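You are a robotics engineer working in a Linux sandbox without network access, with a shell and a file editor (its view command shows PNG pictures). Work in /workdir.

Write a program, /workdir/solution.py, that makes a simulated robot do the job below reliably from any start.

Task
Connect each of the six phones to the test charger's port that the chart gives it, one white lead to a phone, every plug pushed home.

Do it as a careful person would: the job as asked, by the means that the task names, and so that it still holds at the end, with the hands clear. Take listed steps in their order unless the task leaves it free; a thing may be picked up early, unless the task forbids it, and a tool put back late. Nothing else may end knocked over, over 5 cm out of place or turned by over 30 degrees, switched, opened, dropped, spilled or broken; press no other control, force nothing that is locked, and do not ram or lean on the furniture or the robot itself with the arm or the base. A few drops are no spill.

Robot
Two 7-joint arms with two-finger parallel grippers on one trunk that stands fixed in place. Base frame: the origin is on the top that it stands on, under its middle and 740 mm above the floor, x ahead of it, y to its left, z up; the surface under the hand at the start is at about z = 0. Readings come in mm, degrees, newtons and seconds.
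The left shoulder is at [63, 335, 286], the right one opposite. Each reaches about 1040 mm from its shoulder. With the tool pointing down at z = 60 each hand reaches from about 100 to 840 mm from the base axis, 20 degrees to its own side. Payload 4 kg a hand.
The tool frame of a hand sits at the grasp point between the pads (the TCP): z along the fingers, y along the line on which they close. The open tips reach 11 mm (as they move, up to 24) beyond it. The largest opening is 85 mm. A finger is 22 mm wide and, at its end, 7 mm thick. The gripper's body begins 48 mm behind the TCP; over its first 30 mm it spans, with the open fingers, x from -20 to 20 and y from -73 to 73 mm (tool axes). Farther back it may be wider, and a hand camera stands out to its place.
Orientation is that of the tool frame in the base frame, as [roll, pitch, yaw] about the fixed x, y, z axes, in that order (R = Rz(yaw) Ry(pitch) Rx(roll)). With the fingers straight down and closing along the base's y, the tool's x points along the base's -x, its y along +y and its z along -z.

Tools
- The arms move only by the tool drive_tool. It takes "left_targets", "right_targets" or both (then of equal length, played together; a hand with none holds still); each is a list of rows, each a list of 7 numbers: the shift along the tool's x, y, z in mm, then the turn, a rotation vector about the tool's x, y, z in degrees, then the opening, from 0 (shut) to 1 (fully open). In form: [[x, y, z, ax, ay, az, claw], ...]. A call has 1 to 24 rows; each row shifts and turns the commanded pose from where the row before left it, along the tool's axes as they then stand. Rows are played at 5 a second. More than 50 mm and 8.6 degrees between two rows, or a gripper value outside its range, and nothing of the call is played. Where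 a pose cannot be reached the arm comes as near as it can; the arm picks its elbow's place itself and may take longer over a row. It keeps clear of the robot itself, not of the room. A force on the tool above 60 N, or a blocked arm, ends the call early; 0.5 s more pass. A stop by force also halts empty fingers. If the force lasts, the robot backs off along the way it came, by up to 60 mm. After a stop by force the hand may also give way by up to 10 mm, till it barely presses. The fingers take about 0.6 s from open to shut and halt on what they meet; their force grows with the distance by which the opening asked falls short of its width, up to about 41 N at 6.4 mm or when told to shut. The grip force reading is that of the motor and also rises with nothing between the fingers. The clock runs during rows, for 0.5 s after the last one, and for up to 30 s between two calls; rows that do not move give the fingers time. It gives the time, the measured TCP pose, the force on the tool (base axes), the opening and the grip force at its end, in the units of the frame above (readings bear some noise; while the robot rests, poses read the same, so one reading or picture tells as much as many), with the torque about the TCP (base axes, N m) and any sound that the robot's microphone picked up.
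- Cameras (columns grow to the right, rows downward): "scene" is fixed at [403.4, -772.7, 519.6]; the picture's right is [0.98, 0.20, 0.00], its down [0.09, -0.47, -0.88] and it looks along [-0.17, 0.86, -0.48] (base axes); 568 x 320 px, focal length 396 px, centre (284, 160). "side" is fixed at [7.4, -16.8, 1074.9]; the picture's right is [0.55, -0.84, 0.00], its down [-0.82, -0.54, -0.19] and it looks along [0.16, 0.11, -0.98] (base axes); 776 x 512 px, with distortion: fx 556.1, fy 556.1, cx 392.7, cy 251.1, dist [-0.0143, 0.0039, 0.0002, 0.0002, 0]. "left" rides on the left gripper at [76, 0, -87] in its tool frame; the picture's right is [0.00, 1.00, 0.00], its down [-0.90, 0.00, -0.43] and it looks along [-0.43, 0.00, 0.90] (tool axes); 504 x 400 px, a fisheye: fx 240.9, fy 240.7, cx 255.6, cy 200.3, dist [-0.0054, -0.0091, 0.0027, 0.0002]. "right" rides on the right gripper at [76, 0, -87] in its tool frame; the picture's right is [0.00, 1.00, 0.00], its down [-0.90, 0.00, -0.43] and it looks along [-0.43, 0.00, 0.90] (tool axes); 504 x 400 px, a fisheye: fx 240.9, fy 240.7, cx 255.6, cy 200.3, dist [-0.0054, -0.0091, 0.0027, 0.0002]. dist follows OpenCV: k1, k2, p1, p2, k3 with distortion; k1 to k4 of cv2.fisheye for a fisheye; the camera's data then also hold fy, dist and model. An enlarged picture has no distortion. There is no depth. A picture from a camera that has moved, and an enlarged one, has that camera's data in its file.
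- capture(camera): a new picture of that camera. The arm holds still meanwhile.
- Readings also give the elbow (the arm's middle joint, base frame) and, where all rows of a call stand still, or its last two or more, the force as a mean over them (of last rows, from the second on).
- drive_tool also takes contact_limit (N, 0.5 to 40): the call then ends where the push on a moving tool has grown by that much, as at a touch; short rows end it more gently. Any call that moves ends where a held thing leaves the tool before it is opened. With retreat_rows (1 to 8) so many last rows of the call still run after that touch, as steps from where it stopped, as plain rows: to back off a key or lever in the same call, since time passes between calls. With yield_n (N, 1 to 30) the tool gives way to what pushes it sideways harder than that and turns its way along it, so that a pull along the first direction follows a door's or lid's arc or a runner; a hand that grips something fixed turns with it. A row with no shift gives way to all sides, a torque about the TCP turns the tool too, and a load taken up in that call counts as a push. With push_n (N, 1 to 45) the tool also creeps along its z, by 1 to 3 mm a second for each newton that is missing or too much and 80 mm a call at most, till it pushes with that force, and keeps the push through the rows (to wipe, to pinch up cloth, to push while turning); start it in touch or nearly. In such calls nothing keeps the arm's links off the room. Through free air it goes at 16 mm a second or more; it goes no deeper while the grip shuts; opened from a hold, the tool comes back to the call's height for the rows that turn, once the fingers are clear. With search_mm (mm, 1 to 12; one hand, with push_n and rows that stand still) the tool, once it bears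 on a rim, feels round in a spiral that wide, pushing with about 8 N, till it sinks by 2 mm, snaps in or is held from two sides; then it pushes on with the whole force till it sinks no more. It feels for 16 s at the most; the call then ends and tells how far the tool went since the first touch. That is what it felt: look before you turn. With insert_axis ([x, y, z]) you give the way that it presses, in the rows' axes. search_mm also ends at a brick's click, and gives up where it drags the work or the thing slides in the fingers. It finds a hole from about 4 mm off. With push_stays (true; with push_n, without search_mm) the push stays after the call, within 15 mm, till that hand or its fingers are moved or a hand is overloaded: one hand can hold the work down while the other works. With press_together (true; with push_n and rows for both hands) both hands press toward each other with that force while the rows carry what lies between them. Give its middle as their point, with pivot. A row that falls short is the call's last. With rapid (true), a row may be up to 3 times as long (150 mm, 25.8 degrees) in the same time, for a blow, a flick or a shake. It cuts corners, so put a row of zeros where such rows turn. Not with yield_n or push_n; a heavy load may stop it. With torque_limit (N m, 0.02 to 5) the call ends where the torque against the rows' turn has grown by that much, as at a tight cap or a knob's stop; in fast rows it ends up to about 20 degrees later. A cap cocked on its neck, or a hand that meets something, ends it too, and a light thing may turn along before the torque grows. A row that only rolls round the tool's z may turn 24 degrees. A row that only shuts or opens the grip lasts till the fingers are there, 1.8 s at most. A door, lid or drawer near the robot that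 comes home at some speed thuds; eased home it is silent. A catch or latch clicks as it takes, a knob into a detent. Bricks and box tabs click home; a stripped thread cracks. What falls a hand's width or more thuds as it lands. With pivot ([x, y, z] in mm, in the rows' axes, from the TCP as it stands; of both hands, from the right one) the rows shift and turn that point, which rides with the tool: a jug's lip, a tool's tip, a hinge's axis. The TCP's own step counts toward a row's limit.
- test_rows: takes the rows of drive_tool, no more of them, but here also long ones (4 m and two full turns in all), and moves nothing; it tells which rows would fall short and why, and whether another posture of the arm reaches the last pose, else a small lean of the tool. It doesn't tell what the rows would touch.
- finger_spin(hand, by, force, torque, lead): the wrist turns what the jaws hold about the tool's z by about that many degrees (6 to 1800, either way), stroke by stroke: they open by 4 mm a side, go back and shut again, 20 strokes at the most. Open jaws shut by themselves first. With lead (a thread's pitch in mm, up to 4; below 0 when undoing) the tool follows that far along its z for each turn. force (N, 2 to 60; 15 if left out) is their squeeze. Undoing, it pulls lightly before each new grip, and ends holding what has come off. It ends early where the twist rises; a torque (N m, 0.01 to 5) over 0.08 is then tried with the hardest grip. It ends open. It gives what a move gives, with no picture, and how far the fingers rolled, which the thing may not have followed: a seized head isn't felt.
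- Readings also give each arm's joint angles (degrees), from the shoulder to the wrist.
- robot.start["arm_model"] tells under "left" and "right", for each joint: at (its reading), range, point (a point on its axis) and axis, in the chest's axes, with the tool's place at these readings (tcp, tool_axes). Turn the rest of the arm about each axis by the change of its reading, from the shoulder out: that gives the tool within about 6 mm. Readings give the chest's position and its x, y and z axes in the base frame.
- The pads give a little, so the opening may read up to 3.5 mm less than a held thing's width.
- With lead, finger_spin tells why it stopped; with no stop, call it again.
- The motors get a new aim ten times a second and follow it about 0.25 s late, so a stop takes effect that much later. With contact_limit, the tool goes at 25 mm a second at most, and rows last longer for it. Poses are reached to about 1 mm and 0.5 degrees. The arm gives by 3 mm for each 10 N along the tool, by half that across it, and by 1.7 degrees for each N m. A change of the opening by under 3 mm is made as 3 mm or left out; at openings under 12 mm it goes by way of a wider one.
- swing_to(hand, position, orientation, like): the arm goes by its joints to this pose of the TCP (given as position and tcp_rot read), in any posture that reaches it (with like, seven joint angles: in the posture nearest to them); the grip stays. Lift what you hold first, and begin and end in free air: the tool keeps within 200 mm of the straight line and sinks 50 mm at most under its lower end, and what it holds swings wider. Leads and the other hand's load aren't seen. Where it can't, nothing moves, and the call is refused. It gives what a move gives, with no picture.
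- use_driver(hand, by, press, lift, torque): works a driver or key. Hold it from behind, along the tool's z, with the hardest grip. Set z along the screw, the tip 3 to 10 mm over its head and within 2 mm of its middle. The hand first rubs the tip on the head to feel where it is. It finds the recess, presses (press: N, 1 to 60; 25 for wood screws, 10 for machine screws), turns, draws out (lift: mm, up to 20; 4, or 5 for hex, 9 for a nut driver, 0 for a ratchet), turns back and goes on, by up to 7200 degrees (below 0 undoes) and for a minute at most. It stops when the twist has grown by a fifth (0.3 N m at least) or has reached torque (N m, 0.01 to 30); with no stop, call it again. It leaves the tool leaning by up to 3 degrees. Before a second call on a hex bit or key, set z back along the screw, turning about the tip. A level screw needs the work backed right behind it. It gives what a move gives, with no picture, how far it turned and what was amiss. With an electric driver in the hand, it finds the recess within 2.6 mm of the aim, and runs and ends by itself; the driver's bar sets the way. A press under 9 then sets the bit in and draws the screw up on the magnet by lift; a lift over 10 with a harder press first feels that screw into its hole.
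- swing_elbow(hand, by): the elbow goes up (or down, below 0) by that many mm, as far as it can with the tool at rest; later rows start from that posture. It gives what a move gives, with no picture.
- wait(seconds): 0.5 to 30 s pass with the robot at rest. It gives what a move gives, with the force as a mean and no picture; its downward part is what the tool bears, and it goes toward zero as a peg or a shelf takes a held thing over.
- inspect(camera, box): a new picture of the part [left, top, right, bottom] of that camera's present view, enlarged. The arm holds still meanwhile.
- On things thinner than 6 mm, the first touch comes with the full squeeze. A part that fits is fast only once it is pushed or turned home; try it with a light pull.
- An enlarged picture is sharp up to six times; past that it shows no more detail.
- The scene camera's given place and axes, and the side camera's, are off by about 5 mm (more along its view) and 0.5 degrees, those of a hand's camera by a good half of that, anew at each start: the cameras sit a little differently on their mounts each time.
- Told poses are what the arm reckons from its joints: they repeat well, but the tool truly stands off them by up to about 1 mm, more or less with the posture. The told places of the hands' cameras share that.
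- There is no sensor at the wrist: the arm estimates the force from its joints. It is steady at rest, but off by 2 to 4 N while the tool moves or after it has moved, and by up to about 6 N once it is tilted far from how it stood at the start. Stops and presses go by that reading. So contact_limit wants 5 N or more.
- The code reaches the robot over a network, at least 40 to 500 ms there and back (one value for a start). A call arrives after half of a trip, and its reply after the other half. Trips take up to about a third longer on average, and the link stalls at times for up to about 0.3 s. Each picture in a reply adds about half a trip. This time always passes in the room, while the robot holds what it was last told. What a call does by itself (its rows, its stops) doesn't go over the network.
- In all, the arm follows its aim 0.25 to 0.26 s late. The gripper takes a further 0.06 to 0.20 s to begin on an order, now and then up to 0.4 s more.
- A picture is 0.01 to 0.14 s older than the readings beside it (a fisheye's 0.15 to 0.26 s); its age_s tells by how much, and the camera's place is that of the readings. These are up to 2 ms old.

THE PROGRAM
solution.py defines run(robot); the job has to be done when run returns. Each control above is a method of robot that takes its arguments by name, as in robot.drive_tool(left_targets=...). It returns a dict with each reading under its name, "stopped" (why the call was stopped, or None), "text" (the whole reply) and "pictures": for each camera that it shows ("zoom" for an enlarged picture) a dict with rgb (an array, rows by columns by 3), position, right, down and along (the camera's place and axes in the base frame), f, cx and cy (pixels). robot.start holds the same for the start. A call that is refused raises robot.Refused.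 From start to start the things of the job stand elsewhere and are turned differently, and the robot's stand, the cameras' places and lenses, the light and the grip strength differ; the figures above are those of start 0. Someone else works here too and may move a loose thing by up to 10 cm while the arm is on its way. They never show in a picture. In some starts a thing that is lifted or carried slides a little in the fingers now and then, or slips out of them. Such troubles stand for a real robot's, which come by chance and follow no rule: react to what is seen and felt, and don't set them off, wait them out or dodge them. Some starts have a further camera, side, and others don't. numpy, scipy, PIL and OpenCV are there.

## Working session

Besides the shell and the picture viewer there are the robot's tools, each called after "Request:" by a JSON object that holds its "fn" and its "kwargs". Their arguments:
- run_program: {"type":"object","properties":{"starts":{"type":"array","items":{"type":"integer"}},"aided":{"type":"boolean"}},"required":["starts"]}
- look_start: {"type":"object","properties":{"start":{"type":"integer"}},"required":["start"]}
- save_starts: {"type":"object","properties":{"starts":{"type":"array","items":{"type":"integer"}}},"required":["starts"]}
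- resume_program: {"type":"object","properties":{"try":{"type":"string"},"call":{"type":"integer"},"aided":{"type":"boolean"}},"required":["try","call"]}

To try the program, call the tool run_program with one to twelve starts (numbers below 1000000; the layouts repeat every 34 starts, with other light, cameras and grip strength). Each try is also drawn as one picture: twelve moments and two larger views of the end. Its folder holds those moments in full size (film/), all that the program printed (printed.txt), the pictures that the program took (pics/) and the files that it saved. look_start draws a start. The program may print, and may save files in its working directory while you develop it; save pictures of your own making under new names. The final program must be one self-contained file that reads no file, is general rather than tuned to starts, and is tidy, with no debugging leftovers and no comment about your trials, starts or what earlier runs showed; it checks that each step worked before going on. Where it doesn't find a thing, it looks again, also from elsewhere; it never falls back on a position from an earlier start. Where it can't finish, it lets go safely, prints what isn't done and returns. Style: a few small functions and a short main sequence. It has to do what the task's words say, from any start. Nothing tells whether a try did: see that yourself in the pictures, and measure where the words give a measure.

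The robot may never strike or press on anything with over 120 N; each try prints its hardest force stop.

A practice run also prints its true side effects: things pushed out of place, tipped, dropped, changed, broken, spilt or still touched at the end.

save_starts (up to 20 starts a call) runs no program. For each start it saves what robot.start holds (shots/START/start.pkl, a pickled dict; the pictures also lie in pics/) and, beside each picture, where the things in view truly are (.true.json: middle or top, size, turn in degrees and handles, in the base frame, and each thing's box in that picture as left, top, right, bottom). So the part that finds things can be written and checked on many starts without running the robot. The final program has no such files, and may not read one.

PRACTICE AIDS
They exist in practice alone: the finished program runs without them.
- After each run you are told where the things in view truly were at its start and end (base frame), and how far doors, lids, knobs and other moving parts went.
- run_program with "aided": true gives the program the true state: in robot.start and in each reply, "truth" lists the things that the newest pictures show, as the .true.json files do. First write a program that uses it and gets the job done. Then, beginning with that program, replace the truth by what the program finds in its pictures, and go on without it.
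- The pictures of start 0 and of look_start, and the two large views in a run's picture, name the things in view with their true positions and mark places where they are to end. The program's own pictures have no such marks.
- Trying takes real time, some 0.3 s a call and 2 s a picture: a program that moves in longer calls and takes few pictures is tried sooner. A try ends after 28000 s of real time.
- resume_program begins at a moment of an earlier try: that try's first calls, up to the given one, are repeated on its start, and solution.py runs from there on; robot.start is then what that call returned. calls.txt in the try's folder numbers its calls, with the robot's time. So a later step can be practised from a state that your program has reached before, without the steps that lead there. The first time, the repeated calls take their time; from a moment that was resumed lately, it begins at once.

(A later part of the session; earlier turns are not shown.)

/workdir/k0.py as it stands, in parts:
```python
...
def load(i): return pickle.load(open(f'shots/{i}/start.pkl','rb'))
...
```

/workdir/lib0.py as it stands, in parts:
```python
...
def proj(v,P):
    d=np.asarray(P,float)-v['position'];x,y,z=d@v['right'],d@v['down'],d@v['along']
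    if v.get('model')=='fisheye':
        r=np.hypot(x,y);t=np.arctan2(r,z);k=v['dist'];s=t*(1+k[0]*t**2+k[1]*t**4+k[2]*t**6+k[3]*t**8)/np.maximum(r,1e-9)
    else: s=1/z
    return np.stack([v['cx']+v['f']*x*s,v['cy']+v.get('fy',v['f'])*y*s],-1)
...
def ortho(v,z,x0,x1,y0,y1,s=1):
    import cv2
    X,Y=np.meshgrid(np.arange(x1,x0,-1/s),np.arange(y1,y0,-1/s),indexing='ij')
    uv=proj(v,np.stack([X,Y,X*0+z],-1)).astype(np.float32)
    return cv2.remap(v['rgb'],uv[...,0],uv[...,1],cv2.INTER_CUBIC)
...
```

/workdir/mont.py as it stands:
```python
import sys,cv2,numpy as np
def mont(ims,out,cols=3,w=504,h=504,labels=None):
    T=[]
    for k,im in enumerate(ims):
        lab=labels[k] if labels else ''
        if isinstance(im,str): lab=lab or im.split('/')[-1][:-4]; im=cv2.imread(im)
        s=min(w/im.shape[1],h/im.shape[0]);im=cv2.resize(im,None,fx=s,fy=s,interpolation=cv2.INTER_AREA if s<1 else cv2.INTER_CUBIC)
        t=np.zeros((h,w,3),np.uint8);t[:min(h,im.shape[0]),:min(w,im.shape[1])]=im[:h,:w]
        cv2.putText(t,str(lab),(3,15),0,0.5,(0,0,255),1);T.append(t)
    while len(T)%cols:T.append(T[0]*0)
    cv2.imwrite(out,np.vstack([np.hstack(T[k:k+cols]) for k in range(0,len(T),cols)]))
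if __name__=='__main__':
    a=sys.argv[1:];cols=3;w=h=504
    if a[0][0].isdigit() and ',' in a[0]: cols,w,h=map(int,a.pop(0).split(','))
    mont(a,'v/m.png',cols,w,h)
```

Request:
{"fn": "run_program", "kwargs": {"starts": [0,1,2,3,4,5,6,7,8,9,10,11], "aided": true}}

```text
start 0: the program ran to its end; ended at 9 s after 11 calls; force stops 0; side effects: none; picture: runs/014_start0/film.png
truly, at the start (base frame, mm): white charging lead middle [184.0, 283.0, 2.0]; charging lead plug middle [154.0, 182.0, 4.0], turned -16.0 degrees; charging lead plug middle [194.0, 170.0, 4.0], turned -16.0 degrees; white charging lead middle [239.0, 362.0, 2.0]; charging lead plug middle [210.0, 256.0, 4.0], turned -4.0 degrees; charging lead plug middle [252.0, 252.0, 4.0], turned -4.0 degrees; white charging lead middle [379.0, 320.0, 2.0]; charging lead plug middle [306.0, 240.0, 4.0], turned -34.0 degrees; charging lead plug middle [341.0, 216.0, 4.0], turned -34.0 degrees; white charging lead middle [82.0, -174.0, 2.0]; charging lead plug middle [97.0, -65.0, 4.0], turned -19.0 degrees; charging lead plug middle [136.0, -79.0, 4.0], turned -19.0 degrees; white charging lead middle [217.0, -187.0, 2.0]; charging lead plug middle [185.0, -81.0, 4.0], turned 6.0 degrees; charging lead plug middle [227.0, -77.0, 4.0], turned 6.0 degrees; white charging lead middle [315.0, -290.0, 2.0]
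truly, at the end (base frame, mm): white charging lead middle [184.0, 283.0, 2.0]; charging lead plug middle [154.0, 182.0, 4.0], turned -16.0 degrees; charging lead plug middle [194.0, 170.0, 4.0], turned -16.0 degrees; white charging lead middle [239.0, 362.0, 2.0]; charging lead plug middle [210.0, 256.0, 4.0], turned -4.0 degrees; charging lead plug middle [252.0, 252.0, 4.0], turned -4.0 degrees; white charging lead middle [379.0, 320.0, 2.0]; charging lead plug middle [306.0, 240.0, 4.0], turned -34.0 degrees; charging lead plug middle [341.0, 216.0, 4.0], turned -34.0 degrees; white charging lead middle [82.0, -174.0, 2.0]; charging lead plug middle [97.0, -65.0, 4.0], turned -19.0 degrees; charging lead plug middle [136.0, -79.0, 4.0], turned -19.0 degrees; white charging lead middle [217.0, -187.0, 2.0]; charging lead plug middle [185.0, -81.0, 4.0], turned 6.0 degrees; charging lead plug middle [227.0, -77.0, 4.0], turned 6.0 degrees; white charging lead middle [315.0, -290.0, 2.0]

start 1: the program ran to its end; ended at 10 s after 11 calls; force stops 0; side effects: none; picture: runs/014_start1/film.png
truly, at the start (base frame, mm): white charging lead middle [167.0, 331.0, 2.0]; charging lead plug middle [169.0, 221.0, 4.0], turned 12.0 degrees; charging lead plug middle [210.0, 229.0, 4.0], turned 12.0 degrees; white charging lead middle [255.0, 413.0, 2.0]; charging lead plug middle [278.0, 306.0, 4.0], turned 23.0 degrees; charging lead plug middle [317.0, 322.0, 4.0], turned 23.0 degrees; white charging lead middle [420.0, 435.0, 2.0]; charging lead plug middle [384.0, 332.0, 4.0], turned -8.0 degrees; charging lead plug middle [426.0, 326.0, 4.0], turned -8.0 degrees; white charging lead middle [193.0, -71.0, 4.0]; charging lead plug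 middle [155.0, 35.0, 4.0], turned 1.0 degrees; charging lead plug middle [197.0, 36.0, 4.0], turned 1.0 degrees; white charging lead middle [223.0, -151.0, 2.0]; charging lead plug middle [157.0, -62.0, 4.0], turned 26.0 degrees; charging lead plug middle [195.0, -44.0, 4.0], turned 26.0 degrees; white charging lead middle [385.0, -246.0, 2.0]
truly, at the end (base frame, mm): white charging lead middle [167.0, 331.0, 2.0]; charging lead plug middle [169.0, 221.0, 4.0], turned 12.0 degrees; charging lead plug middle [210.0, 229.0, 4.0], turned 12.0 degrees; white charging lead middle [255.0, 413.0, 2.0]; charging lead plug middle [278.0, 306.0, 4.0], turned 23.0 degrees; charging lead plug middle [317.0, 322.0, 4.0], turned 23.0 degrees; white charging lead middle [420.0, 435.0, 2.0]; charging lead plug middle [384.0, 332.0, 4.0], turned -8.0 degrees; charging lead plug middle [426.0, 326.0, 4.0], turned -8.0 degrees; white charging lead middle [193.0, -71.0, 4.0]; charging lead plug middle [155.0, 35.0, 4.0], turned 1.0 degrees; charging lead plug middle [197.0, 36.0, 4.0], turned 1.0 degrees; white charging lead middle [223.0, -151.0, 2.0]; charging lead plug middle [157.0, -62.0, 4.0], turned 26.0 degrees; charging lead plug middle [195.0, -44.0, 4.0], turned 26.0 degrees; white charging lead middle [385.0, -246.0, 2.0]

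start 2: the program ran to its end; ended at 8 s after 11 calls; force stops 0; side effects: none; picture: runs/014_start2/film.png
truly, at the start (base frame, mm): white charging lead middle [63.0, 153.0, 2.0]; charging lead plug middle [89.0, 46.0, 4.0], turned 25.0 degrees; charging lead plug middle [127.0, 64.0, 4.0], turned 25.0 degrees; white charging lead middle [266.0, 251.0, 2.0]; charging lead plug middle [223.0, 147.0, 4.0], turned -12.0 degrees; charging lead plug middle [264.0, 143.0, 4.0], turned -9.0 degrees; white charging lead middle [331.0, 276.0, 2.0]; charging lead plug middle [309.0, 171.0, 4.0], turned 1.0 degrees; charging lead plug middle [350.0, 167.0, 4.0], turned 5.0 degrees; white charging lead middle [167.0, -179.0, 3.0]; charging lead plug middle [92.0, -98.0, 4.0], turned 32.0 degrees; charging lead plug middle [128.0, -75.0, 4.0], turned 31.0 degrees; white charging lead middle [213.0, -222.0, 3.0]; charging lead plug middle [188.0, -115.0, 4.0], turned 3.0 degrees; charging lead plug middle [230.0, -113.0, 4.0], turned 3.0 degrees; white charging lead middle [418.0, -300.0, 2.0]
truly, at the end (base frame, mm): white charging lead middle [63.0, 153.0, 2.0]; charging lead plug middle [89.0, 46.0, 4.0], turned 25.0 degrees; charging lead plug middle [127.0, 64.0, 4.0], turned 25.0 degrees; white charging lead middle [266.0, 251.0, 2.0]; charging lead plug middle [223.0, 147.0, 4.0], turned -12.0 degrees; charging lead plug middle [264.0, 143.0, 4.0], turned -9.0 degrees; white charging lead middle [331.0, 276.0, 2.0]; charging lead plug middle [309.0, 171.0, 4.0], turned 1.0 degrees; charging lead plug middle [350.0, 167.0, 4.0], turned 5.0 degrees; white charging lead middle [167.0, -179.0, 3.0]; charging lead plug middle [92.0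, -98.0, 4.0], turned 32.0 degrees; charging lead plug middle [128.0, -75.0, 4.0], turned 31.0 degrees; white charging lead middle [213.0, -222.0, 3.0]; charging lead plug middle [188.0, -115.0, 4.0], turned 3.0 degrees; charging lead plug middle [230.0, -113.0, 4.0], turned 3.0 degrees; white charging lead middle [418.0, -300.0, 2.0]

start 3: the program ran to its end; ended at 12 s after 11 calls; force stops 0; side effects: none; picture: runs/014_start3/film.png
truly, at the start (base frame, mm): white charging lead middle [101.0, 597.0, 2.0]; charging lead plug middle [131.0, 491.0, 4.0], turned 27.0 degrees; charging lead plug middle [169.0, 510.0, 4.0], turned 27.0 degrees; white charging lead middle [246.0, 672.0, 2.0]; charging lead plug middle [189.0, 578.0, 4.0], turned -21.0 degrees; charging lead plug middle [228.0, 563.0, 4.0], turned -21.0 degrees; white charging lead middle [344.0, 715.0, 2.0]; charging lead plug middle [386.0, 613.0, 4.0], turned 33.0 degrees; charging lead plug middle [421.0, 636.0, 4.0], turned 33.0 degrees; white charging lead middle [76.0, 140.0, 2.0]; charging lead plug middle [126.0, 239.0, 4.0], turned -38.0 degrees; charging lead plug middle [159.0, 213.0, 4.0], turned -38.0 degrees; white charging lead middle [251.0, 88.0, 2.0]; charging lead plug middle [268.0, 197.0, 4.0], turned -20.0 degrees; charging lead plug middle [307.0, 183.0, 4.0], turned -20.0 degrees; white charging lead middle [393.0, 84.0, 2.0]
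truly, at the end (base frame, mm): white charging lead middle [101.0, 597.0, 2.0]; charging lead plug middle [131.0, 491.0, 4.0], turned 27.0 degrees; charging lead plug middle [169.0, 510.0, 4.0], turned 27.0 degrees; white charging lead middle [246.0, 672.0, 2.0]; charging lead plug middle [189.0, 578.0, 4.0], turned -21.0 degrees; charging lead plug middle [228.0, 563.0, 4.0], turned -21.0 degrees; white charging lead middle [344.0, 715.0, 2.0]; charging lead plug middle [386.0, 613.0, 4.0], turned 33.0 degrees; charging lead plug middle [421.0, 636.0, 4.0], turned 33.0 degrees; white charging lead middle [76.0, 140.0, 2.0]; charging lead plug middle [126.0, 239.0, 4.0], turned -38.0 degrees; charging lead plug middle [159.0, 213.0, 4.0], turned -38.0 degrees; white charging lead middle [251.0, 88.0, 2.0]; charging lead plug middle [268.0, 197.0, 4.0], turned -20.0 degrees; charging lead plug middle [307.0, 183.0, 4.0], turned -20.0 degrees; white charging lead middle [393.0, 84.0, 2.0]

start 4: the program ran to its end; ended at 9 s after 11 calls; force stops 0; side effects: none; picture: runs/014_start4/film.png
truly, at the start (base frame, mm): white charging lead middle [145.0, 407.0, 2.0]; charging lead plug middle [162.0, 298.0, 4.0], turned 20.0 degrees; charging lead plug middle [201.0, 312.0, 4.0], turned 20.0 degrees; white charging lead middle [263.0, 359.0, 2.0]; charging lead plug middle [245.0, 250.0, 4.0], turned 2.0 degrees; charging lead plug middle [287.0, 252.0, 4.0], turned 2.0 degrees; white charging lead middle [417.0, 382.0, 2.0]; charging lead plug middle [383.0, 279.0, 4.0], turned -11.0 degrees; charging lead plug middle [424.0, 271.0, 4.0], turned -11.0 degrees; white charging lead middle [164.0, -148.0, 2.0]; charging lead plug middle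 [178.0, -39.0, 4.0], turned -18.0 degrees; charging lead plug middle [218.0, -52.0, 4.0], turned -18.0 degrees; white charging lead middle [257.0, -146.0, 2.0]; charging lead plug middle [263.0, -35.0, 4.0], turned -14.0 degrees; charging lead plug middle [304.0, -46.0, 4.0], turned -14.0 degrees; white charging lead middle [427.0, -209.0, 2.0]
truly, at the end (base frame, mm): white charging lead middle [145.0, 407.0, 2.0]; charging lead plug middle [162.0, 298.0, 4.0], turned 20.0 degrees; charging lead plug middle [201.0, 312.0, 4.0], turned 20.0 degrees; white charging lead middle [263.0, 359.0, 2.0]; charging lead plug middle [245.0, 250.0, 4.0], turned 2.0 degrees; charging lead plug middle [287.0, 252.0, 4.0], turned 2.0 degrees; white charging lead middle [417.0, 382.0, 2.0]; charging lead plug middle [383.0, 279.0, 4.0], turned -11.0 degrees; charging lead plug middle [424.0, 271.0, 4.0], turned -11.0 degrees; white charging lead middle [164.0, -148.0, 2.0]; charging lead plug middle [178.0, -39.0, 4.0], turned -18.0 degrees; charging lead plug middle [218.0, -52.0, 4.0], turned -18.0 degrees; white charging lead middle [257.0, -146.0, 2.0]; charging lead plug middle [263.0, -35.0, 4.0], turned -14.0 degrees; charging lead plug middle [304.0, -46.0, 4.0], turned -14.0 degrees; white charging lead middle [427.0, -209.0, 2.0]

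start 5: the program ran to its end; ended at 6 s after 11 calls; force stops 0; side effects: none; picture: runs/014_start5/film.png
truly, at the start (base frame, mm): white charging lead middle [226.0, 240.0, 3.0]; charging lead plug middle [210.0, 144.0, 4.0], turned -19.0 degrees; charging lead plug middle [250.0, 130.0, 4.0], turned -19.0 degrees; white charging lead middle [172.0, 313.0, 2.0]; charging lead plug middle [168.0, 203.0, 4.0], turned 9.0 degrees; charging lead plug middle [210.0, 210.0, 4.0], turned 9.0 degrees; white charging lead middle [275.0, 326.0, 2.0]; charging lead plug middle [287.0, 216.0, 4.0], turned 18.0 degrees; charging lead plug middle [327.0, 229.0, 4.0], turned 18.0 degrees; white charging lead middle [44.0, -187.0, 2.0]; charging lead plug middle [83.0, -84.0, 4.0], turned -31.0 degrees; charging lead plug middle [119.0, -106.0, 4.0], turned -31.0 degrees; white charging lead middle [224.0, -204.0, 2.0]; charging lead plug middle [198.0, -97.0, 4.0], turned 3.0 degrees; charging lead plug middle [240.0, -95.0, 4.0], turned 3.0 degrees; white charging lead middle [394.0, -271.0, 2.0]
truly, at the end (base frame, mm): white charging lead middle [226.0, 240.0, 3.0]; charging lead plug middle [210.0, 144.0, 4.0], turned -19.0 degrees; charging lead plug middle [250.0, 130.0, 4.0], turned -19.0 degrees; white charging lead middle [172.0, 313.0, 2.0]; charging lead plug middle [168.0, 203.0, 4.0], turned 9.0 degrees; charging lead plug middle [210.0, 210.0, 4.0], turned 9.0 degrees; white charging lead middle [275.0, 326.0, 2.0]; charging lead plug middle [287.0, 216.0, 4.0], turned 18.0 degrees; charging lead plug middle [327.0, 229.0, 4.0], turned 18.0 degrees; white charging lead middle [44.0, -187.0, 2.0]; charging lead plug middle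 [83.0, -84.0, 4.0], turned -31.0 degrees; charging lead plug middle [119.0, -106.0, 4.0], turned -31.0 degrees; white charging lead middle [224.0, -204.0, 2.0]; charging lead plug middle [198.0, -97.0, 4.0], turned 3.0 degrees; charging lead plug middle [240.0, -95.0, 4.0], turned 3.0 degrees; white charging lead middle [394.0, -271.0, 2.0]

start 6: the program ran to its end; ended at 8 s after 11 calls; force stops 0; side effects: none; picture: runs/014_start6/film.png
truly, at the start (base frame, mm): white charging lead middle [105.0, 197.0, 2.0]; charging lead plug middle [135.0, 91.0, 4.0], turned 27.0 degrees; charging lead plug middle [172.0, 110.0, 4.0], turned 27.0 degrees; white charging lead middle [250.0, 272.0, 2.0]; charging lead plug middle [209.0, 170.0, 4.0], turned -11.0 degrees; charging lead plug middle [251.0, 162.0, 4.0], turned -11.0 degrees; white charging lead middle [340.0, 347.0, 2.0]; charging lead plug middle [365.0, 240.0, 4.0], turned 25.0 degrees; charging lead plug middle [403.0, 257.0, 4.0], turned 25.0 degrees; white charging lead middle [208.0, -231.0, 2.0]; charging lead plug middle [156.0, -134.0, 4.0], turned 17.0 degrees; charging lead plug middle [196.0, -121.0, 4.0], turned 17.0 degrees; white charging lead middle [296.0, -250.0, 2.0]; charging lead plug middle [285.0, -140.0, 4.0], turned -5.0 degrees; charging lead plug middle [327.0, -144.0, 4.0], turned -5.0 degrees; white charging lead middle [387.0, -248.0, 2.0]
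truly, at the end (base frame, mm): white charging lead middle [105.0, 197.0, 2.0]; charging lead plug middle [135.0, 91.0, 4.0], turned 27.0 degrees; charging lead plug middle [172.0, 110.0, 4.0], turned 27.0 degrees; white charging lead middle [250.0, 272.0, 2.0]; charging lead plug middle [209.0, 170.0, 4.0], turned -11.0 degrees; charging lead plug middle [251.0, 162.0, 4.0], turned -11.0 degrees; white charging lead middle [340.0, 347.0, 2.0]; charging lead plug middle [365.0, 240.0, 4.0], turned 25.0 degrees; charging lead plug middle [403.0, 257.0, 4.0], turned 25.0 degrees; white charging lead middle [208.0, -231.0, 2.0]; charging lead plug middle [156.0, -134.0, 4.0], turned 17.0 degrees; charging lead plug middle [196.0, -121.0, 4.0], turned 17.0 degrees; white charging lead middle [296.0, -250.0, 2.0]; charging lead plug middle [285.0, -140.0, 4.0], turned -5.0 degrees; charging lead plug middle [327.0, -144.0, 4.0], turned -5.0 degrees; white charging lead middle [387.0, -248.0, 2.0]

start 7: the program ran to its end; ended at 10 s after 11 calls; force stops 0; side effects: none; picture: runs/014_start7/film.png
truly, at the start (base frame, mm): white charging lead middle [184.0, 178.0, 2.0]; charging lead plug middle [116.0, 91.0, 4.0], turned -27.0 degrees; charging lead plug middle [154.0, 72.0, 4.0], turned -27.0 degrees; white charging lead middle [285.0, 164.0, 4.0]; charging lead plug middle [226.0, 69.0, 4.0], turned 11.0 degrees; charging lead plug middle [267.0, 77.0, 4.0], turned 11.0 degrees; white charging lead middle [337.0, 237.0, 2.0]; charging lead plug middle [253.0, 165.0, 4.0], turned -38.0 degrees; charging lead plug middle [286.0, 139.0, 4.0], turned -39.0 degrees; white charging lead middle [224.0, -227.0, 2.0]; charging lead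 plug middle [191.0, -122.0, 4.0], turned 7.0 degrees; charging lead plug middle [233.0, -117.0, 4.0], turned 7.0 degrees; white charging lead middle [319.0, -232.0, 2.0]; charging lead plug middle [283.0, -128.0, 4.0], turned 8.0 degrees; charging lead plug middle [324.0, -122.0, 4.0], turned 8.0 degrees; white charging lead middle [405.0, -316.0, 2.0]
truly, at the end (base frame, mm): white charging lead middle [184.0, 178.0, 2.0]; charging lead plug middle [116.0, 91.0, 4.0], turned -27.0 degrees; charging lead plug middle [154.0, 72.0, 4.0], turned -27.0 degrees; white charging lead middle [285.0, 164.0, 4.0]; charging lead plug middle [226.0, 69.0, 4.0], turned 11.0 degrees; charging lead plug middle [267.0, 77.0, 4.0], turned 11.0 degrees; white charging lead middle [337.0, 237.0, 2.0]; charging lead plug middle [253.0, 165.0, 4.0], turned -38.0 degrees; charging lead plug middle [286.0, 139.0, 4.0], turned -39.0 degrees; white charging lead middle [224.0, -227.0, 2.0]; charging lead plug middle [191.0, -122.0, 4.0], turned 7.0 degrees; charging lead plug middle [233.0, -117.0, 4.0], turned 7.0 degrees; white charging lead middle [319.0, -232.0, 2.0]; charging lead plug middle [283.0, -128.0, 4.0], turned 8.0 degrees; charging lead plug middle [324.0, -122.0, 4.0], turned 8.0 degrees; white charging lead middle [405.0, -316.0, 2.0]

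start 8: the program ran to its end; ended at 6 s after 11 calls; force stops 0; side effects: none; picture: runs/014_start8/film.png
truly, at the start (base frame, mm): white charging lead middle [162.0, 283.0, 2.0]; charging lead plug middle [131.0, 177.0, 4.0], turned -5.0 degrees; charging lead plug middle [173.0, 174.0, 4.0], turned -5.0 degrees; white charging lead middle [219.0, 175.0, 2.0]; charging lead plug middle [210.0, 65.0, 4.0], turned 7.0 degrees; charging lead plug middle [252.0, 70.0, 4.0], turned 7.0 degrees; white charging lead middle [368.0, 322.0, 2.0]; charging lead plug middle [372.0, 212.0, 4.0], turned 13.0 degrees; charging lead plug middle [413.0, 222.0, 4.0], turned 13.0 degrees; white charging lead middle [172.0, -221.0, 2.0]; charging lead plug middle [192.0, -112.0, 4.0], turned -22.0 degrees; charging lead plug middle [231.0, -128.0, 4.0], turned -22.0 degrees; white charging lead middle [251.0, -297.0, 2.0]; charging lead plug middle [259.0, -187.0, 4.0], turned -15.0 degrees; charging lead plug middle [300.0, -198.0, 4.0], turned -15.0 degrees; white charging lead middle [375.0, -328.0, 2.0]
truly, at the end (base frame, mm): white charging lead middle [162.0, 283.0, 2.0]; charging lead plug middle [131.0, 177.0, 4.0], turned -5.0 degrees; charging lead plug middle [173.0, 174.0, 4.0], turned -5.0 degrees; white charging lead middle [219.0, 175.0, 2.0]; charging lead plug middle [210.0, 65.0, 4.0], turned 7.0 degrees; charging lead plug middle [252.0, 70.0, 4.0], turned 7.0 degrees; white charging lead middle [368.0, 322.0, 2.0]; charging lead plug middle [372.0, 212.0, 4.0], turned 13.0 degrees; charging lead plug middle [413.0, 222.0, 4.0], turned 13.0 degrees; white charging lead middle [172.0, -221.0, 2.0]; charging lead plug middle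 [192.0, -112.0, 4.0], turned -22.0 degrees; charging lead plug middle [231.0, -128.0, 4.0], turned -22.0 degrees; white charging lead middle [251.0, -297.0, 2.0]; charging lead plug middle [259.0, -187.0, 4.0], turned -15.0 degrees; charging lead plug middle [300.0, -198.0, 4.0], turned -15.0 degrees; white charging lead middle [375.0, -328.0, 2.0]

start 9: the program ran to its end; ended at 11 s after 11 calls; force stops 0; side effects: none; picture: runs/014_start9/film.png
truly, at the start (base frame, mm): white charging lead middle [272.0, 160.0, 2.0]; charging lead plug middle [213.0, 81.0, 4.0], turned -25.0 degrees; charging lead plug middle [251.0, 63.0, 4.0], turned -25.0 degrees; white charging lead middle [257.0, 337.0, 2.0]; charging lead plug middle [267.0, 228.0, 4.0], turned 16.0 degrees; charging lead plug middle [307.0, 240.0, 4.0], turned 16.0 degrees; white charging lead middle [363.0, 278.0, 2.0]; charging lead plug middle [354.0, 168.0, 4.0], turned 7.0 degrees; charging lead plug middle [396.0, 173.0, 4.0], turned 7.0 degrees; white charging lead middle [132.0, -237.0, 4.0]; charging lead plug middle [80.0, -136.0, 4.0], turned 16.0 degrees; charging lead plug middle [124.0, -130.0, 4.0], turned 18.0 degrees; white charging lead middle [150.0, -183.0, 3.0]; charging lead plug middle [169.0, -75.0, 4.0], turned -23.0 degrees; charging lead plug middle [209.0, -89.0, 4.0], turned -17.0 degrees; white charging lead middle [399.0, -331.0, 2.0]
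truly, at the end (base frame, mm): white charging lead middle [272.0, 160.0, 2.0]; charging lead plug middle [213.0, 81.0, 4.0], turned -25.0 degrees; charging lead plug middle [251.0, 63.0, 4.0], turned -25.0 degrees; white charging lead middle [257.0, 337.0, 2.0]; charging lead plug middle [267.0, 228.0, 4.0], turned 16.0 degrees; charging lead plug middle [307.0, 240.0, 4.0], turned 16.0 degrees; white charging lead middle [363.0, 278.0, 2.0]; charging lead plug middle [354.0, 168.0, 4.0], turned 7.0 degrees; charging lead plug middle [396.0, 173.0, 4.0], turned 7.0 degrees; white charging lead middle [132.0, -237.0, 4.0]; charging lead plug middle [80.0, -136.0, 4.0], turned 16.0 degrees; charging lead plug middle [124.0, -130.0, 4.0], turned 18.0 degrees; white charging lead middle [150.0, -183.0, 3.0]; charging lead plug middle [169.0, -75.0, 4.0], turned -23.0 degrees; charging lead plug middle [209.0, -89.0, 4.0], turned -17.0 degrees; white charging lead middle [399.0, -331.0, 2.0]

start 10: the program ran to its end; ended at 15 s after 11 calls; force stops 0; side effects: none; picture: runs/014_start10/film.png
truly, at the start (base frame, mm): white charging lead middle [204.0, 332.0, 2.0]; charging lead plug middle [185.0, 224.0, 4.0], turned 1.0 degrees; charging lead plug middle [227.0, 224.0, 4.0], turned 1.0 degrees; white charging lead middle [322.0, 395.0, 2.0]; charging lead plug middle [272.0, 296.0, 4.0], turned -15.0 degrees; charging lead plug middle [313.0, 285.0, 4.0], turned -15.0 degrees; white charging lead middle [408.0, 401.0, 2.0]; charging lead plug middle [376.0, 296.0, 4.0], turned -6.0 degrees; charging lead plug middle [418.0, 292.0, 4.0], turned -6.0 degrees; white charging lead middle [95.0, -113.0, 2.0]; charging lead plug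 middle [92.0, -2.0, 4.0], turned -9.0 degrees; charging lead plug middle [133.0, -9.0, 4.0], turned -9.0 degrees; white charging lead middle [282.0, -85.0, 2.0]; charging lead plug middle [219.0, 3.0, 4.0], turned 29.0 degrees; charging lead plug middle [256.0, 24.0, 4.0], turned 29.0 degrees; white charging lead middle [354.0, -246.0, 3.0]
truly, at the end (base frame, mm): white charging lead middle [204.0, 332.0, 2.0]; charging lead plug middle [185.0, 224.0, 4.0], turned 1.0 degrees; charging lead plug middle [227.0, 224.0, 4.0], turned 1.0 degrees; white charging lead middle [322.0, 395.0, 2.0]; charging lead plug middle [272.0, 296.0, 4.0], turned -15.0 degrees; charging lead plug middle [313.0, 285.0, 4.0], turned -15.0 degrees; white charging lead middle [408.0, 401.0, 2.0]; charging lead plug middle [376.0, 296.0, 4.0], turned -6.0 degrees; charging lead plug middle [418.0, 292.0, 4.0], turned -6.0 degrees; white charging lead middle [95.0, -113.0, 2.0]; charging lead plug middle [92.0, -2.0, 4.0], turned -9.0 degrees; charging lead plug middle [133.0, -9.0, 4.0], turned -9.0 degrees; white charging lead middle [282.0, -85.0, 2.0]; charging lead plug middle [219.0, 3.0, 4.0], turned 29.0 degrees; charging lead plug middle [256.0, 24.0, 4.0], turned 29.0 degrees; white charging lead middle [354.0, -246.0, 3.0]

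start 11: the program ran to its end; ended at 12 s after 11 calls; force stops 0; side effects: none; picture: runs/014_start11/film.png
truly, at the start (base frame, mm): white charging lead middle [123.0, 542.0, 2.0]; charging lead plug middle [118.0, 432.0, 4.0], turned 8.0 degrees; charging lead plug middle [159.0, 439.0, 4.0], turned 8.0 degrees; white charging lead middle [221.0, 515.0, 2.0]; charging lead plug middle [201.0, 407.0, 4.0], turned 0.0 degrees; charging lead plug middle [243.0, 407.0, 4.0], turned 0.0 degrees; white charging lead middle [427.0, 613.0, 2.0]; charging lead plug middle [372.0, 518.0, 4.0], turned -19.0 degrees; charging lead plug middle [411.0, 504.0, 4.0], turned -19.0 degrees; white charging lead middle [284.0, -54.0, 3.0]; charging lead plug middle [261.0, 47.0, 4.0], turned 0.0 degrees; charging lead plug middle [303.0, 46.0, 4.0], turned 0.0 degrees; white charging lead middle [222.0, 29.0, 2.0]; charging lead plug middle [190.0, 135.0, 4.0], turned 6.0 degrees; charging lead plug middle [232.0, 139.0, 4.0], turned 6.0 degrees; white charging lead middle [389.0, -44.0, 2.0]
truly, at the end (base frame, mm): white charging lead middle [123.0, 542.0, 2.0]; charging lead plug middle [118.0, 432.0, 4.0], turned 8.0 degrees; charging lead plug middle [159.0, 439.0, 4.0], turned 8.0 degrees; white charging lead middle [221.0, 515.0, 2.0]; charging lead plug middle [201.0, 407.0, 4.0], turned 0.0 degrees; charging lead plug middle [243.0, 407.0, 4.0], turned 0.0 degrees; white charging lead middle [427.0, 613.0, 2.0]; charging lead plug middle [372.0, 518.0, 4.0], turned -19.0 degrees; charging lead plug middle [411.0, 504.0, 4.0], turned -19.0 degrees; white charging lead middle [284.0, -54.0, 3.0]; charging lead plug middle [261.0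, 47.0, 4.0], turned 0.0 degrees; charging lead plug middle [303.0, 46.0, 4.0], turned 0.0 degrees; white charging lead middle [222.0, 29.0, 2.0]; charging lead plug middle [190.0, 135.0, 4.0], turned 6.0 degrees; charging lead plug middle [232.0, 139.0, 4.0], turned 6.0 degrees; white charging lead middle [389.0, -44.0, 2.0]
```

```bash
cd /workdir && python3 - <<'E'
import pickle
from mont import mont
ims=[]
for i in (0,3,7):
    d=pickle.load(open(f'runs/014_start{i}/survey.pkl','rb'))
    for k in (('front','left'),('front','right'),('top','left'),('top','right'),('shut','right'),('tips','right')):
        ims.append(d[k]['pic']['rgb'][...,::-1])
mont(ims,'v/m.png',6,330,262)
import numpy as np
for i in range(12):
    d=pickle.load(open(f'runs/014_start{i}/survey.pkl','rb'))
    from scipy.spatial.transform import Rotation as Rot
    o=[]
    for h in('left','right'):
      for k in ('front','top','shut'):
        s=d[k,h]['s'];R=Rot.from_euler('xyz',s[h+'_tcp_rot'],degrees=True).as_matrix()
        o.append((R.T@(d[k,h]['pic']['position']-np.array(s[h+'_position']))).round(1).tolist())
    if i<5: print(i,o)
E
```

```text
0 [[76.3, -1.1, -87.1], [76.7, -1.0, -87.2], [76.9, -1.0, -86.5], [75.8, -0.4, -86.6], [75.8, -0.2, -87.2], [76.2, -0.1, -86.1]]
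1 [[76.6, 1.1, -86.5], [76.7, 1.2, -86.7], [76.7, 1.3, -86.2], [76.3, -0.3, -86.8], [76.2, 0.2, -86.7], [76.4, 0.1, -86.6]]
2 [[75.4, -0.8, -86.3], [75.3, -1.0, -86.5], [75.6, -0.7, -86.4], [76.3, 0.4, -86.9], [75.9, 0.5, -86.8], [76.0, 0.2, -86.8]]
3 [[76.7, -1.3, -86.6], [77.4, -1.1, -86.9], [77.2, -0.9, -86.6], [76.2, -0.3, -86.6], [76.4, -1.1, -86.9], [76.5, 0.1, -86.9]]
4 [[76.6, 1.7, -87.2], [76.8, 1.0, -86.8], [77.1, 1.2, -86.5], [76.5, -0.3, -86.3], [76.1, -0.0, -86.7], [76.7, 0.1, -86.6]]
```

View /workdir/v/m.png

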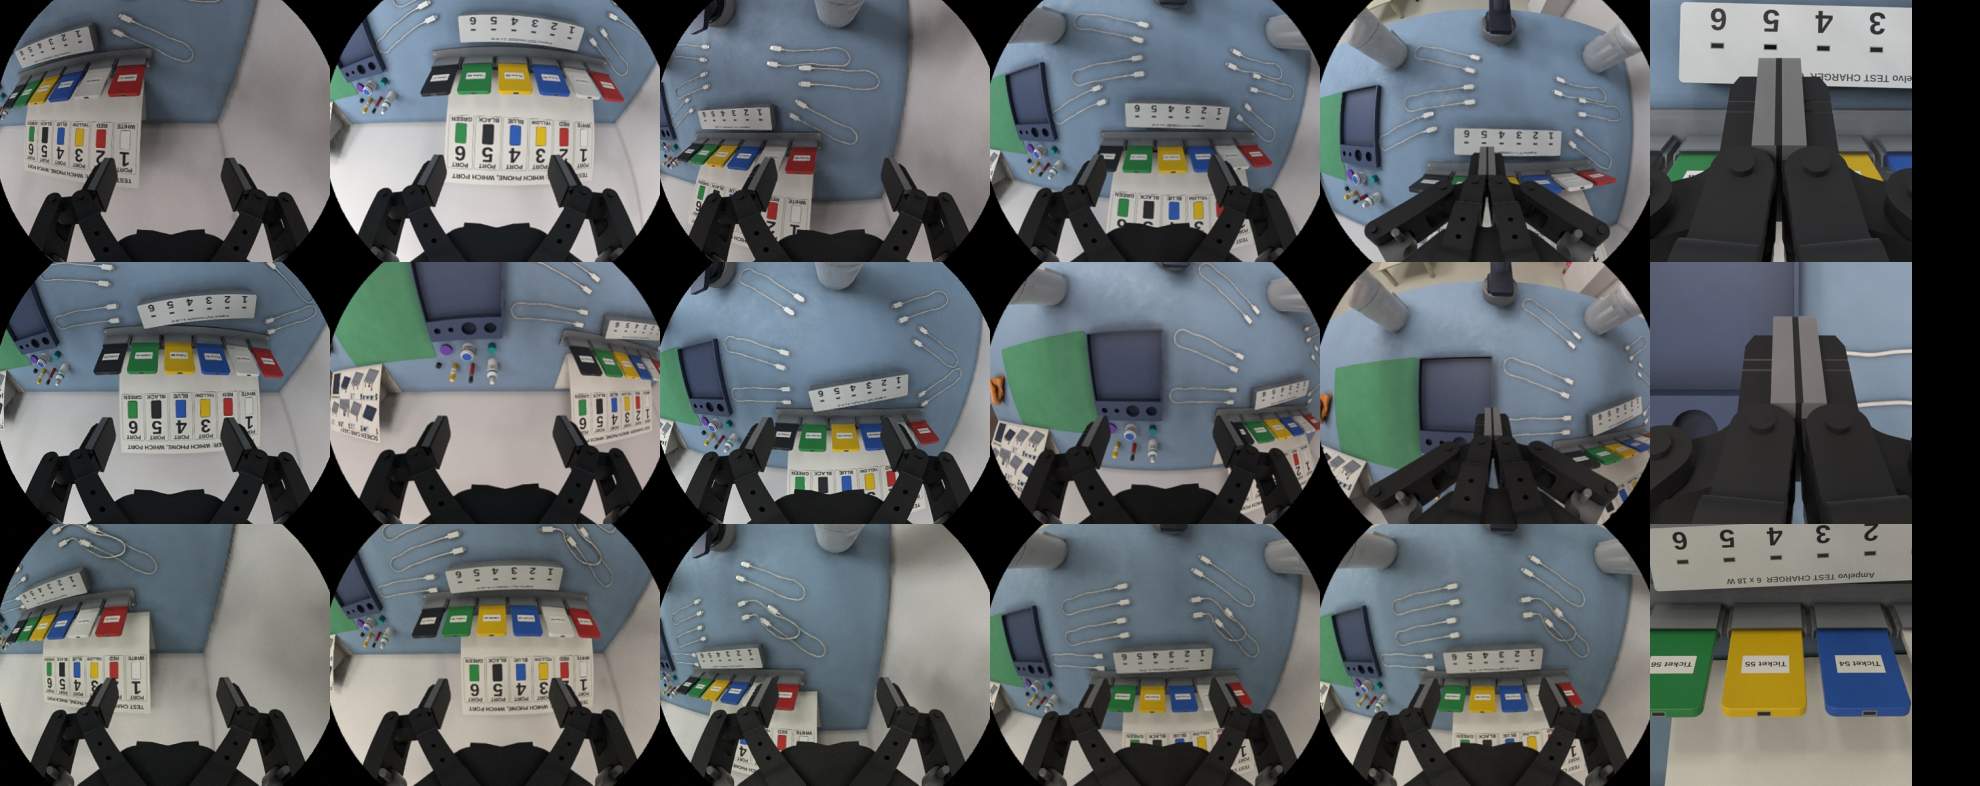

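```bash
cd /workdir && python3 - <<'E'
import pickle,numpy as np
np.set_printoptions(precision=0,suppress=True,linewidth=200)
for i in range(12):
    d=pickle.load(open(f'runs/014_start{i}/survey.pkl','rb'))
    for k in ('front','top','shut'):
        s=d[k,'left']['s']
        if s['stopped'] or i==7: print(i,k,s['stopped'],s['clock'],*[np.array(s[h+x]) for h in('left','right') for x in('_position','_joint angles')])
E
cat runs/014_start7/calls.txt | cut -c1-200
```

```text
2 shut stopped in row 1 (left hand): the arm was blocked (upper arm on something outside); the commanded pose is now the measured one 6.9 [271. 312. 319.] [ 48. -16.  31. 116.   9.  79. 159.] [270. -30. 320.] [  2.  22. -74.  94.  21.  81. 102.]
5 front stopped in row 1 (left hand): the arm was blocked (upper arm on something outside); the commanded pose is now the measured one 1.4 [457. 287. 366.] [-42.  29. -82.  82.  31.  93. 144.] [375. -28. 284.] [ 39.  19.  -6.  88.   2.  73. 134.]
5 top stopped in row 2 (left hand): the arm was blocked; the commanded pose is now the measured one 2.8 [451. 282. 363.] [-42.  29. -82.  83.  30.  92. 144.] [370. -29. 286.] [ 39.  18.  -7.  88.   2.  73. 134.]
5 shut stopped in row 2 (left hand): the arm was blocked (upper arm on something outside); the commanded pose is now the measured one 5.1 [434. 280. 357.] [-42.  27. -79.  84.  26.  92. 146.] [365. -29. 289.] [ 38.  20.  -7.  86.   0.  77. 135.]
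6 front stopped in row 4 (left hand): the arm was blocked (upper arm on something outside); the commanded pose is now the measured one 2.5 [373. 316. 322.] [-105.   22. -129.  117.   28.   61.  146.] [368. -58. 320.] [ 22.   7. -35. 102.  23.  63. 115.]
6 top stopped in row 3 (left hand): the arm was blocked (upper arm on something outside); the commanded pose is now the measured one 4.0 [328. 316. 321.] [-105.   21. -130.  115.   24.   71.  147.] [324. -47. 320.] [ 22.   9. -37.  97.  16.  71. 117.]
7 front None 2.2 [330. 330. 330.] [  6. -27.   4. 129.   4.  49. 175.] [329. -30. 330.] [ 12.  11. -66. 105.  42.  69.  88.]
7 top None 4.8 [270. 311. 320.] [ 21. -14.  12. 116.   3.  78. 170.] [270. -30. 320.] [  2.  20. -71.  94.  19.  80. 104.]
7 shut stopped in row 1 (left hand): the arm was blocked (upper arm on something outside); the commanded pose is now the measured one 7.6 [270. 313. 319.] [ 47. -17.  30. 116.   9.  79. 160.] [270. -30. 320.] [  2.  20. -71.  94.  19.  80. 104.]
8 shut stopped in row 1 (left hand): the arm was blocked (upper arm on something outside); the commanded pose is now the measured one 5.7 [271. 312. 319.] [ 47. -17.  31. 116.   8.  79. 160.] [271. -31. 320.] [ 21.  12. -41.  94.   8.  77. 117.]
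9 shut stopped in row 1 (left hand): the arm was blocked (upper arm on something outside); the commanded pose is now the measured one 8.4 [271. 312. 320.] [ 47. -17.  30. 116.   9.  79. 159.] [270. -31. 320.] [ 20.  12. -43.  94.   8.  77. 116.]
1 2.2 s drive_tool
2 2.5 s capture
3 3.0 s capture
4 4.8 s drive_tool
5 5.1 s capture
6 5.5 s capture
7 7.6 s drive_tool
8 7.9 s capture
9 8.3 s inspect
10 8.8 s capture
11 9.2 s inspect
```

```bash
cd /workdir && python3 - <<'E'
import pickle,cv2,numpy as np
from mont import mont
from lib0 import ortho
ims=[]
for i,h in ((0,'right'),(2,'right'),(3,'left'),(7,'left')):
    d=pickle.load(open(f'runs/014_start{i}/survey.pkl','rb'))
    v=d['top',h]['pic'];y=v['position'][1]
    o=ortho(v,4,20,480,y-300,y+300,1)
    L=np.log(o.astype(np.float32)+8);w=L[...,0]-L[...,2];w-=np.median(w);g=L.mean(2);g-=np.median(g)
    print(np.percentile(w,[5,99,99.9]))
    ims+=[o[...,::-1],np.dstack([np.clip(w*400+50,0,255).astype(np.uint8)]*3),np.dstack([np.clip(g*200+100,0,255).astype(np.uint8)]*3)]
mont(ims,'v/m.png',3,520,400)
E
```

```text
[-0.03  1.24  1.9 ]
[-0.04  0.29  0.31]
[-0.03  0.28  0.3 ]
[-0.04  0.31  0.33]
```

View /workdir/v/m.png

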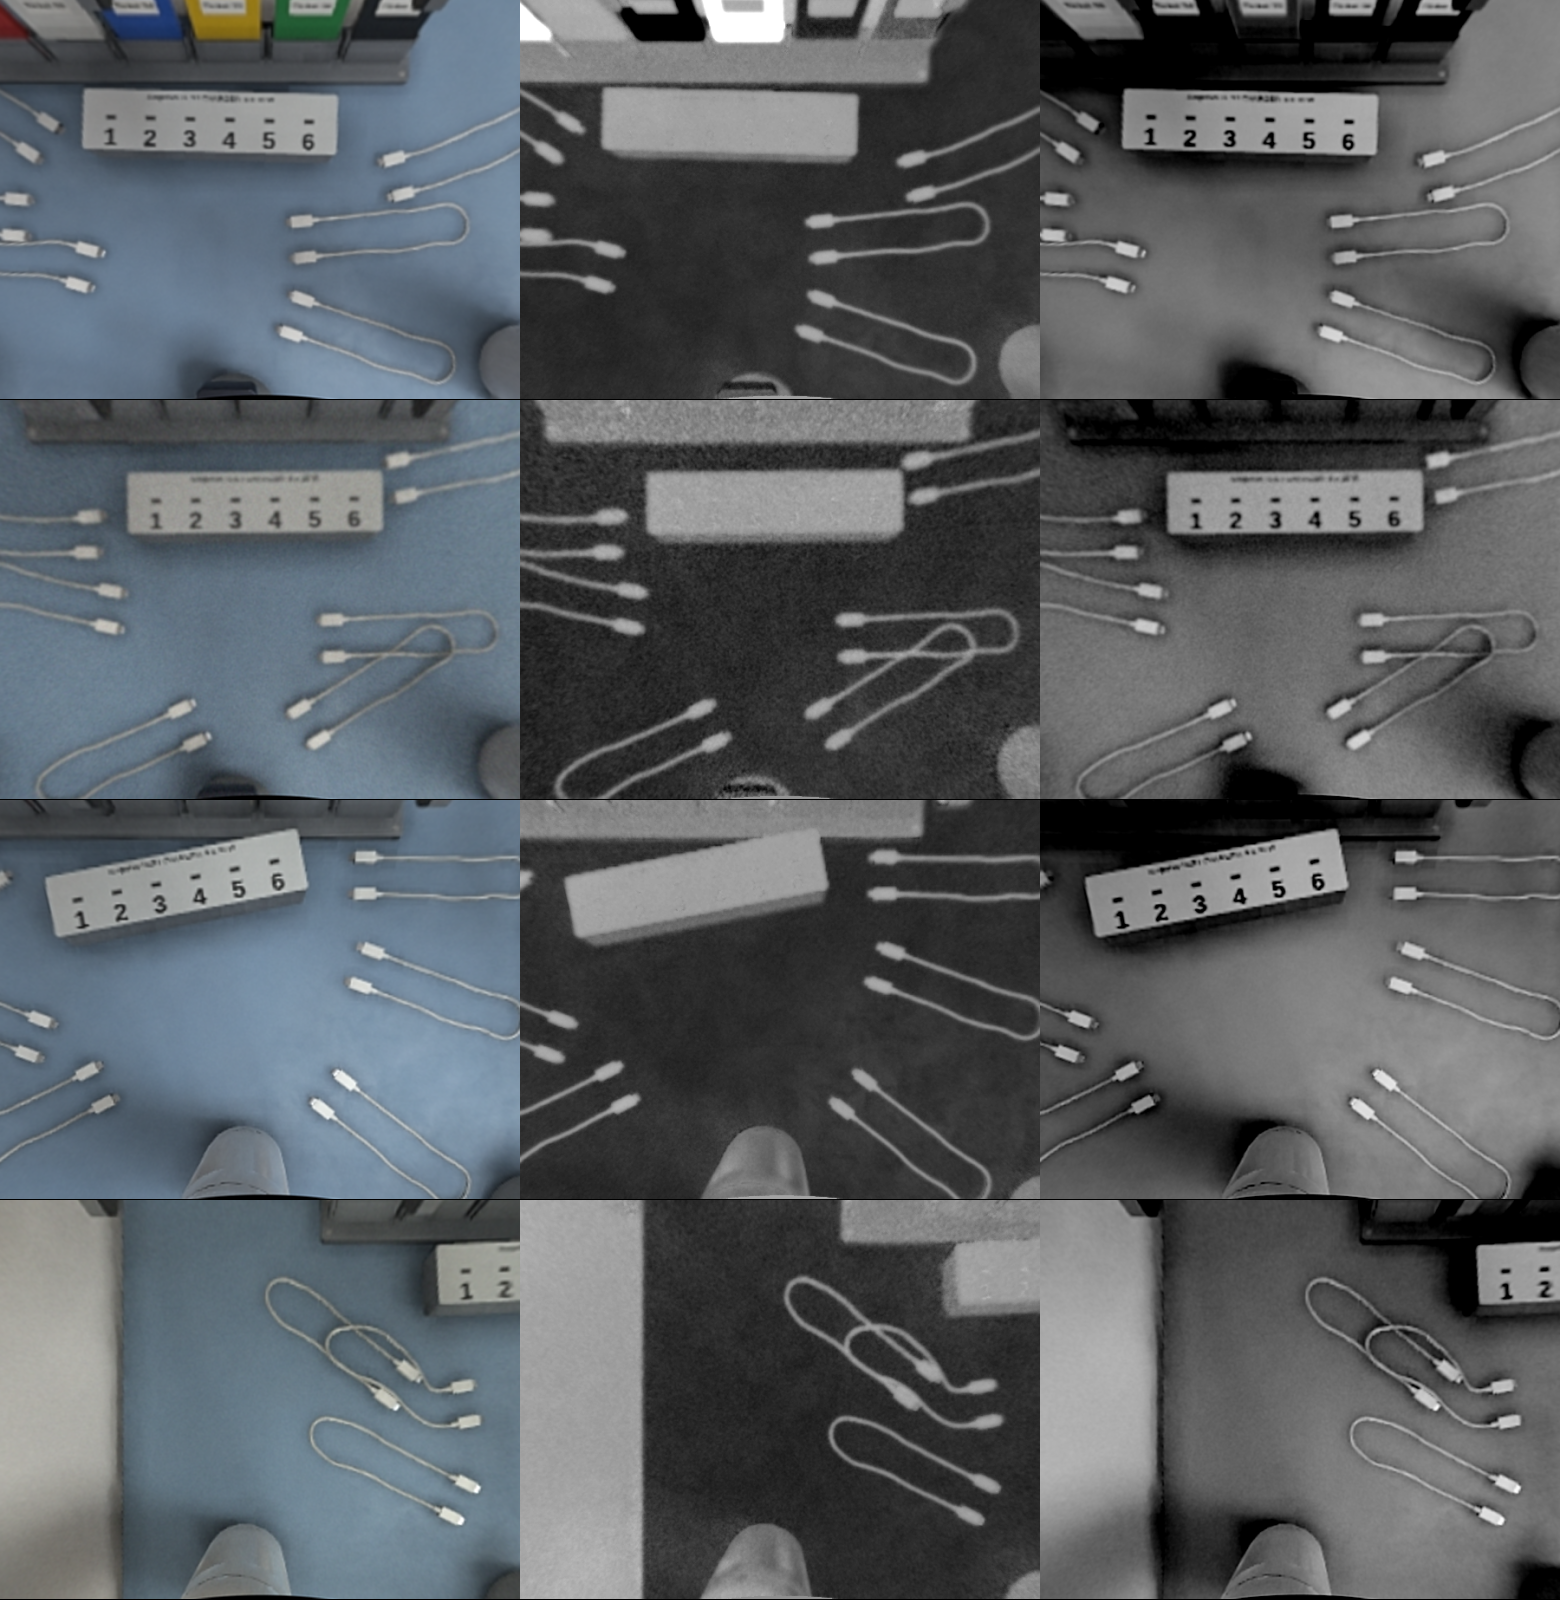

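```bash
cd /workdir && python3 - <<'E'
import pickle,cv2,numpy as np
from mont import mont
from lib0 import proj
ims=[]
d=pickle.load(open(f'runs/014_start0/survey.pkl','rb'))
v=d['front','right']['pic']
def rect(P): 
    uv=proj(v,P).astype(np.float32);return cv2.remap(v['rgb'],uv[...,0],uv[...,1],cv2.INTER_CUBIC)[...,::-1].copy()
def gridlines(im,s,n=20):
    im[::n*s,::3]=(0,0,255);im[::3,::n*s]=(0,0,255);return im
s=2
Z,Y=np.meshgrid(np.arange(280,0,-1/s),np.arange(345,-255,-1/s),indexing='ij')
ims.append(gridlines(rect(np.stack([Y*0+414,Y,Z],-1)),s))
ims.append(gridlines(rect(np.stack([540+(Z-134)*.62,Y,Z],-1)),s))
X,Y=np.meshgrid(np.arange(420,280,-1/4),np.arange(175,-125,-1/4),indexing='ij')
ims.append(gridlines(rect(np.stack([X,Y,Y*0+35],-1)),4))
mont(ims,'v/m.png',1,1200,560)
E
```

```text
(no output)
```

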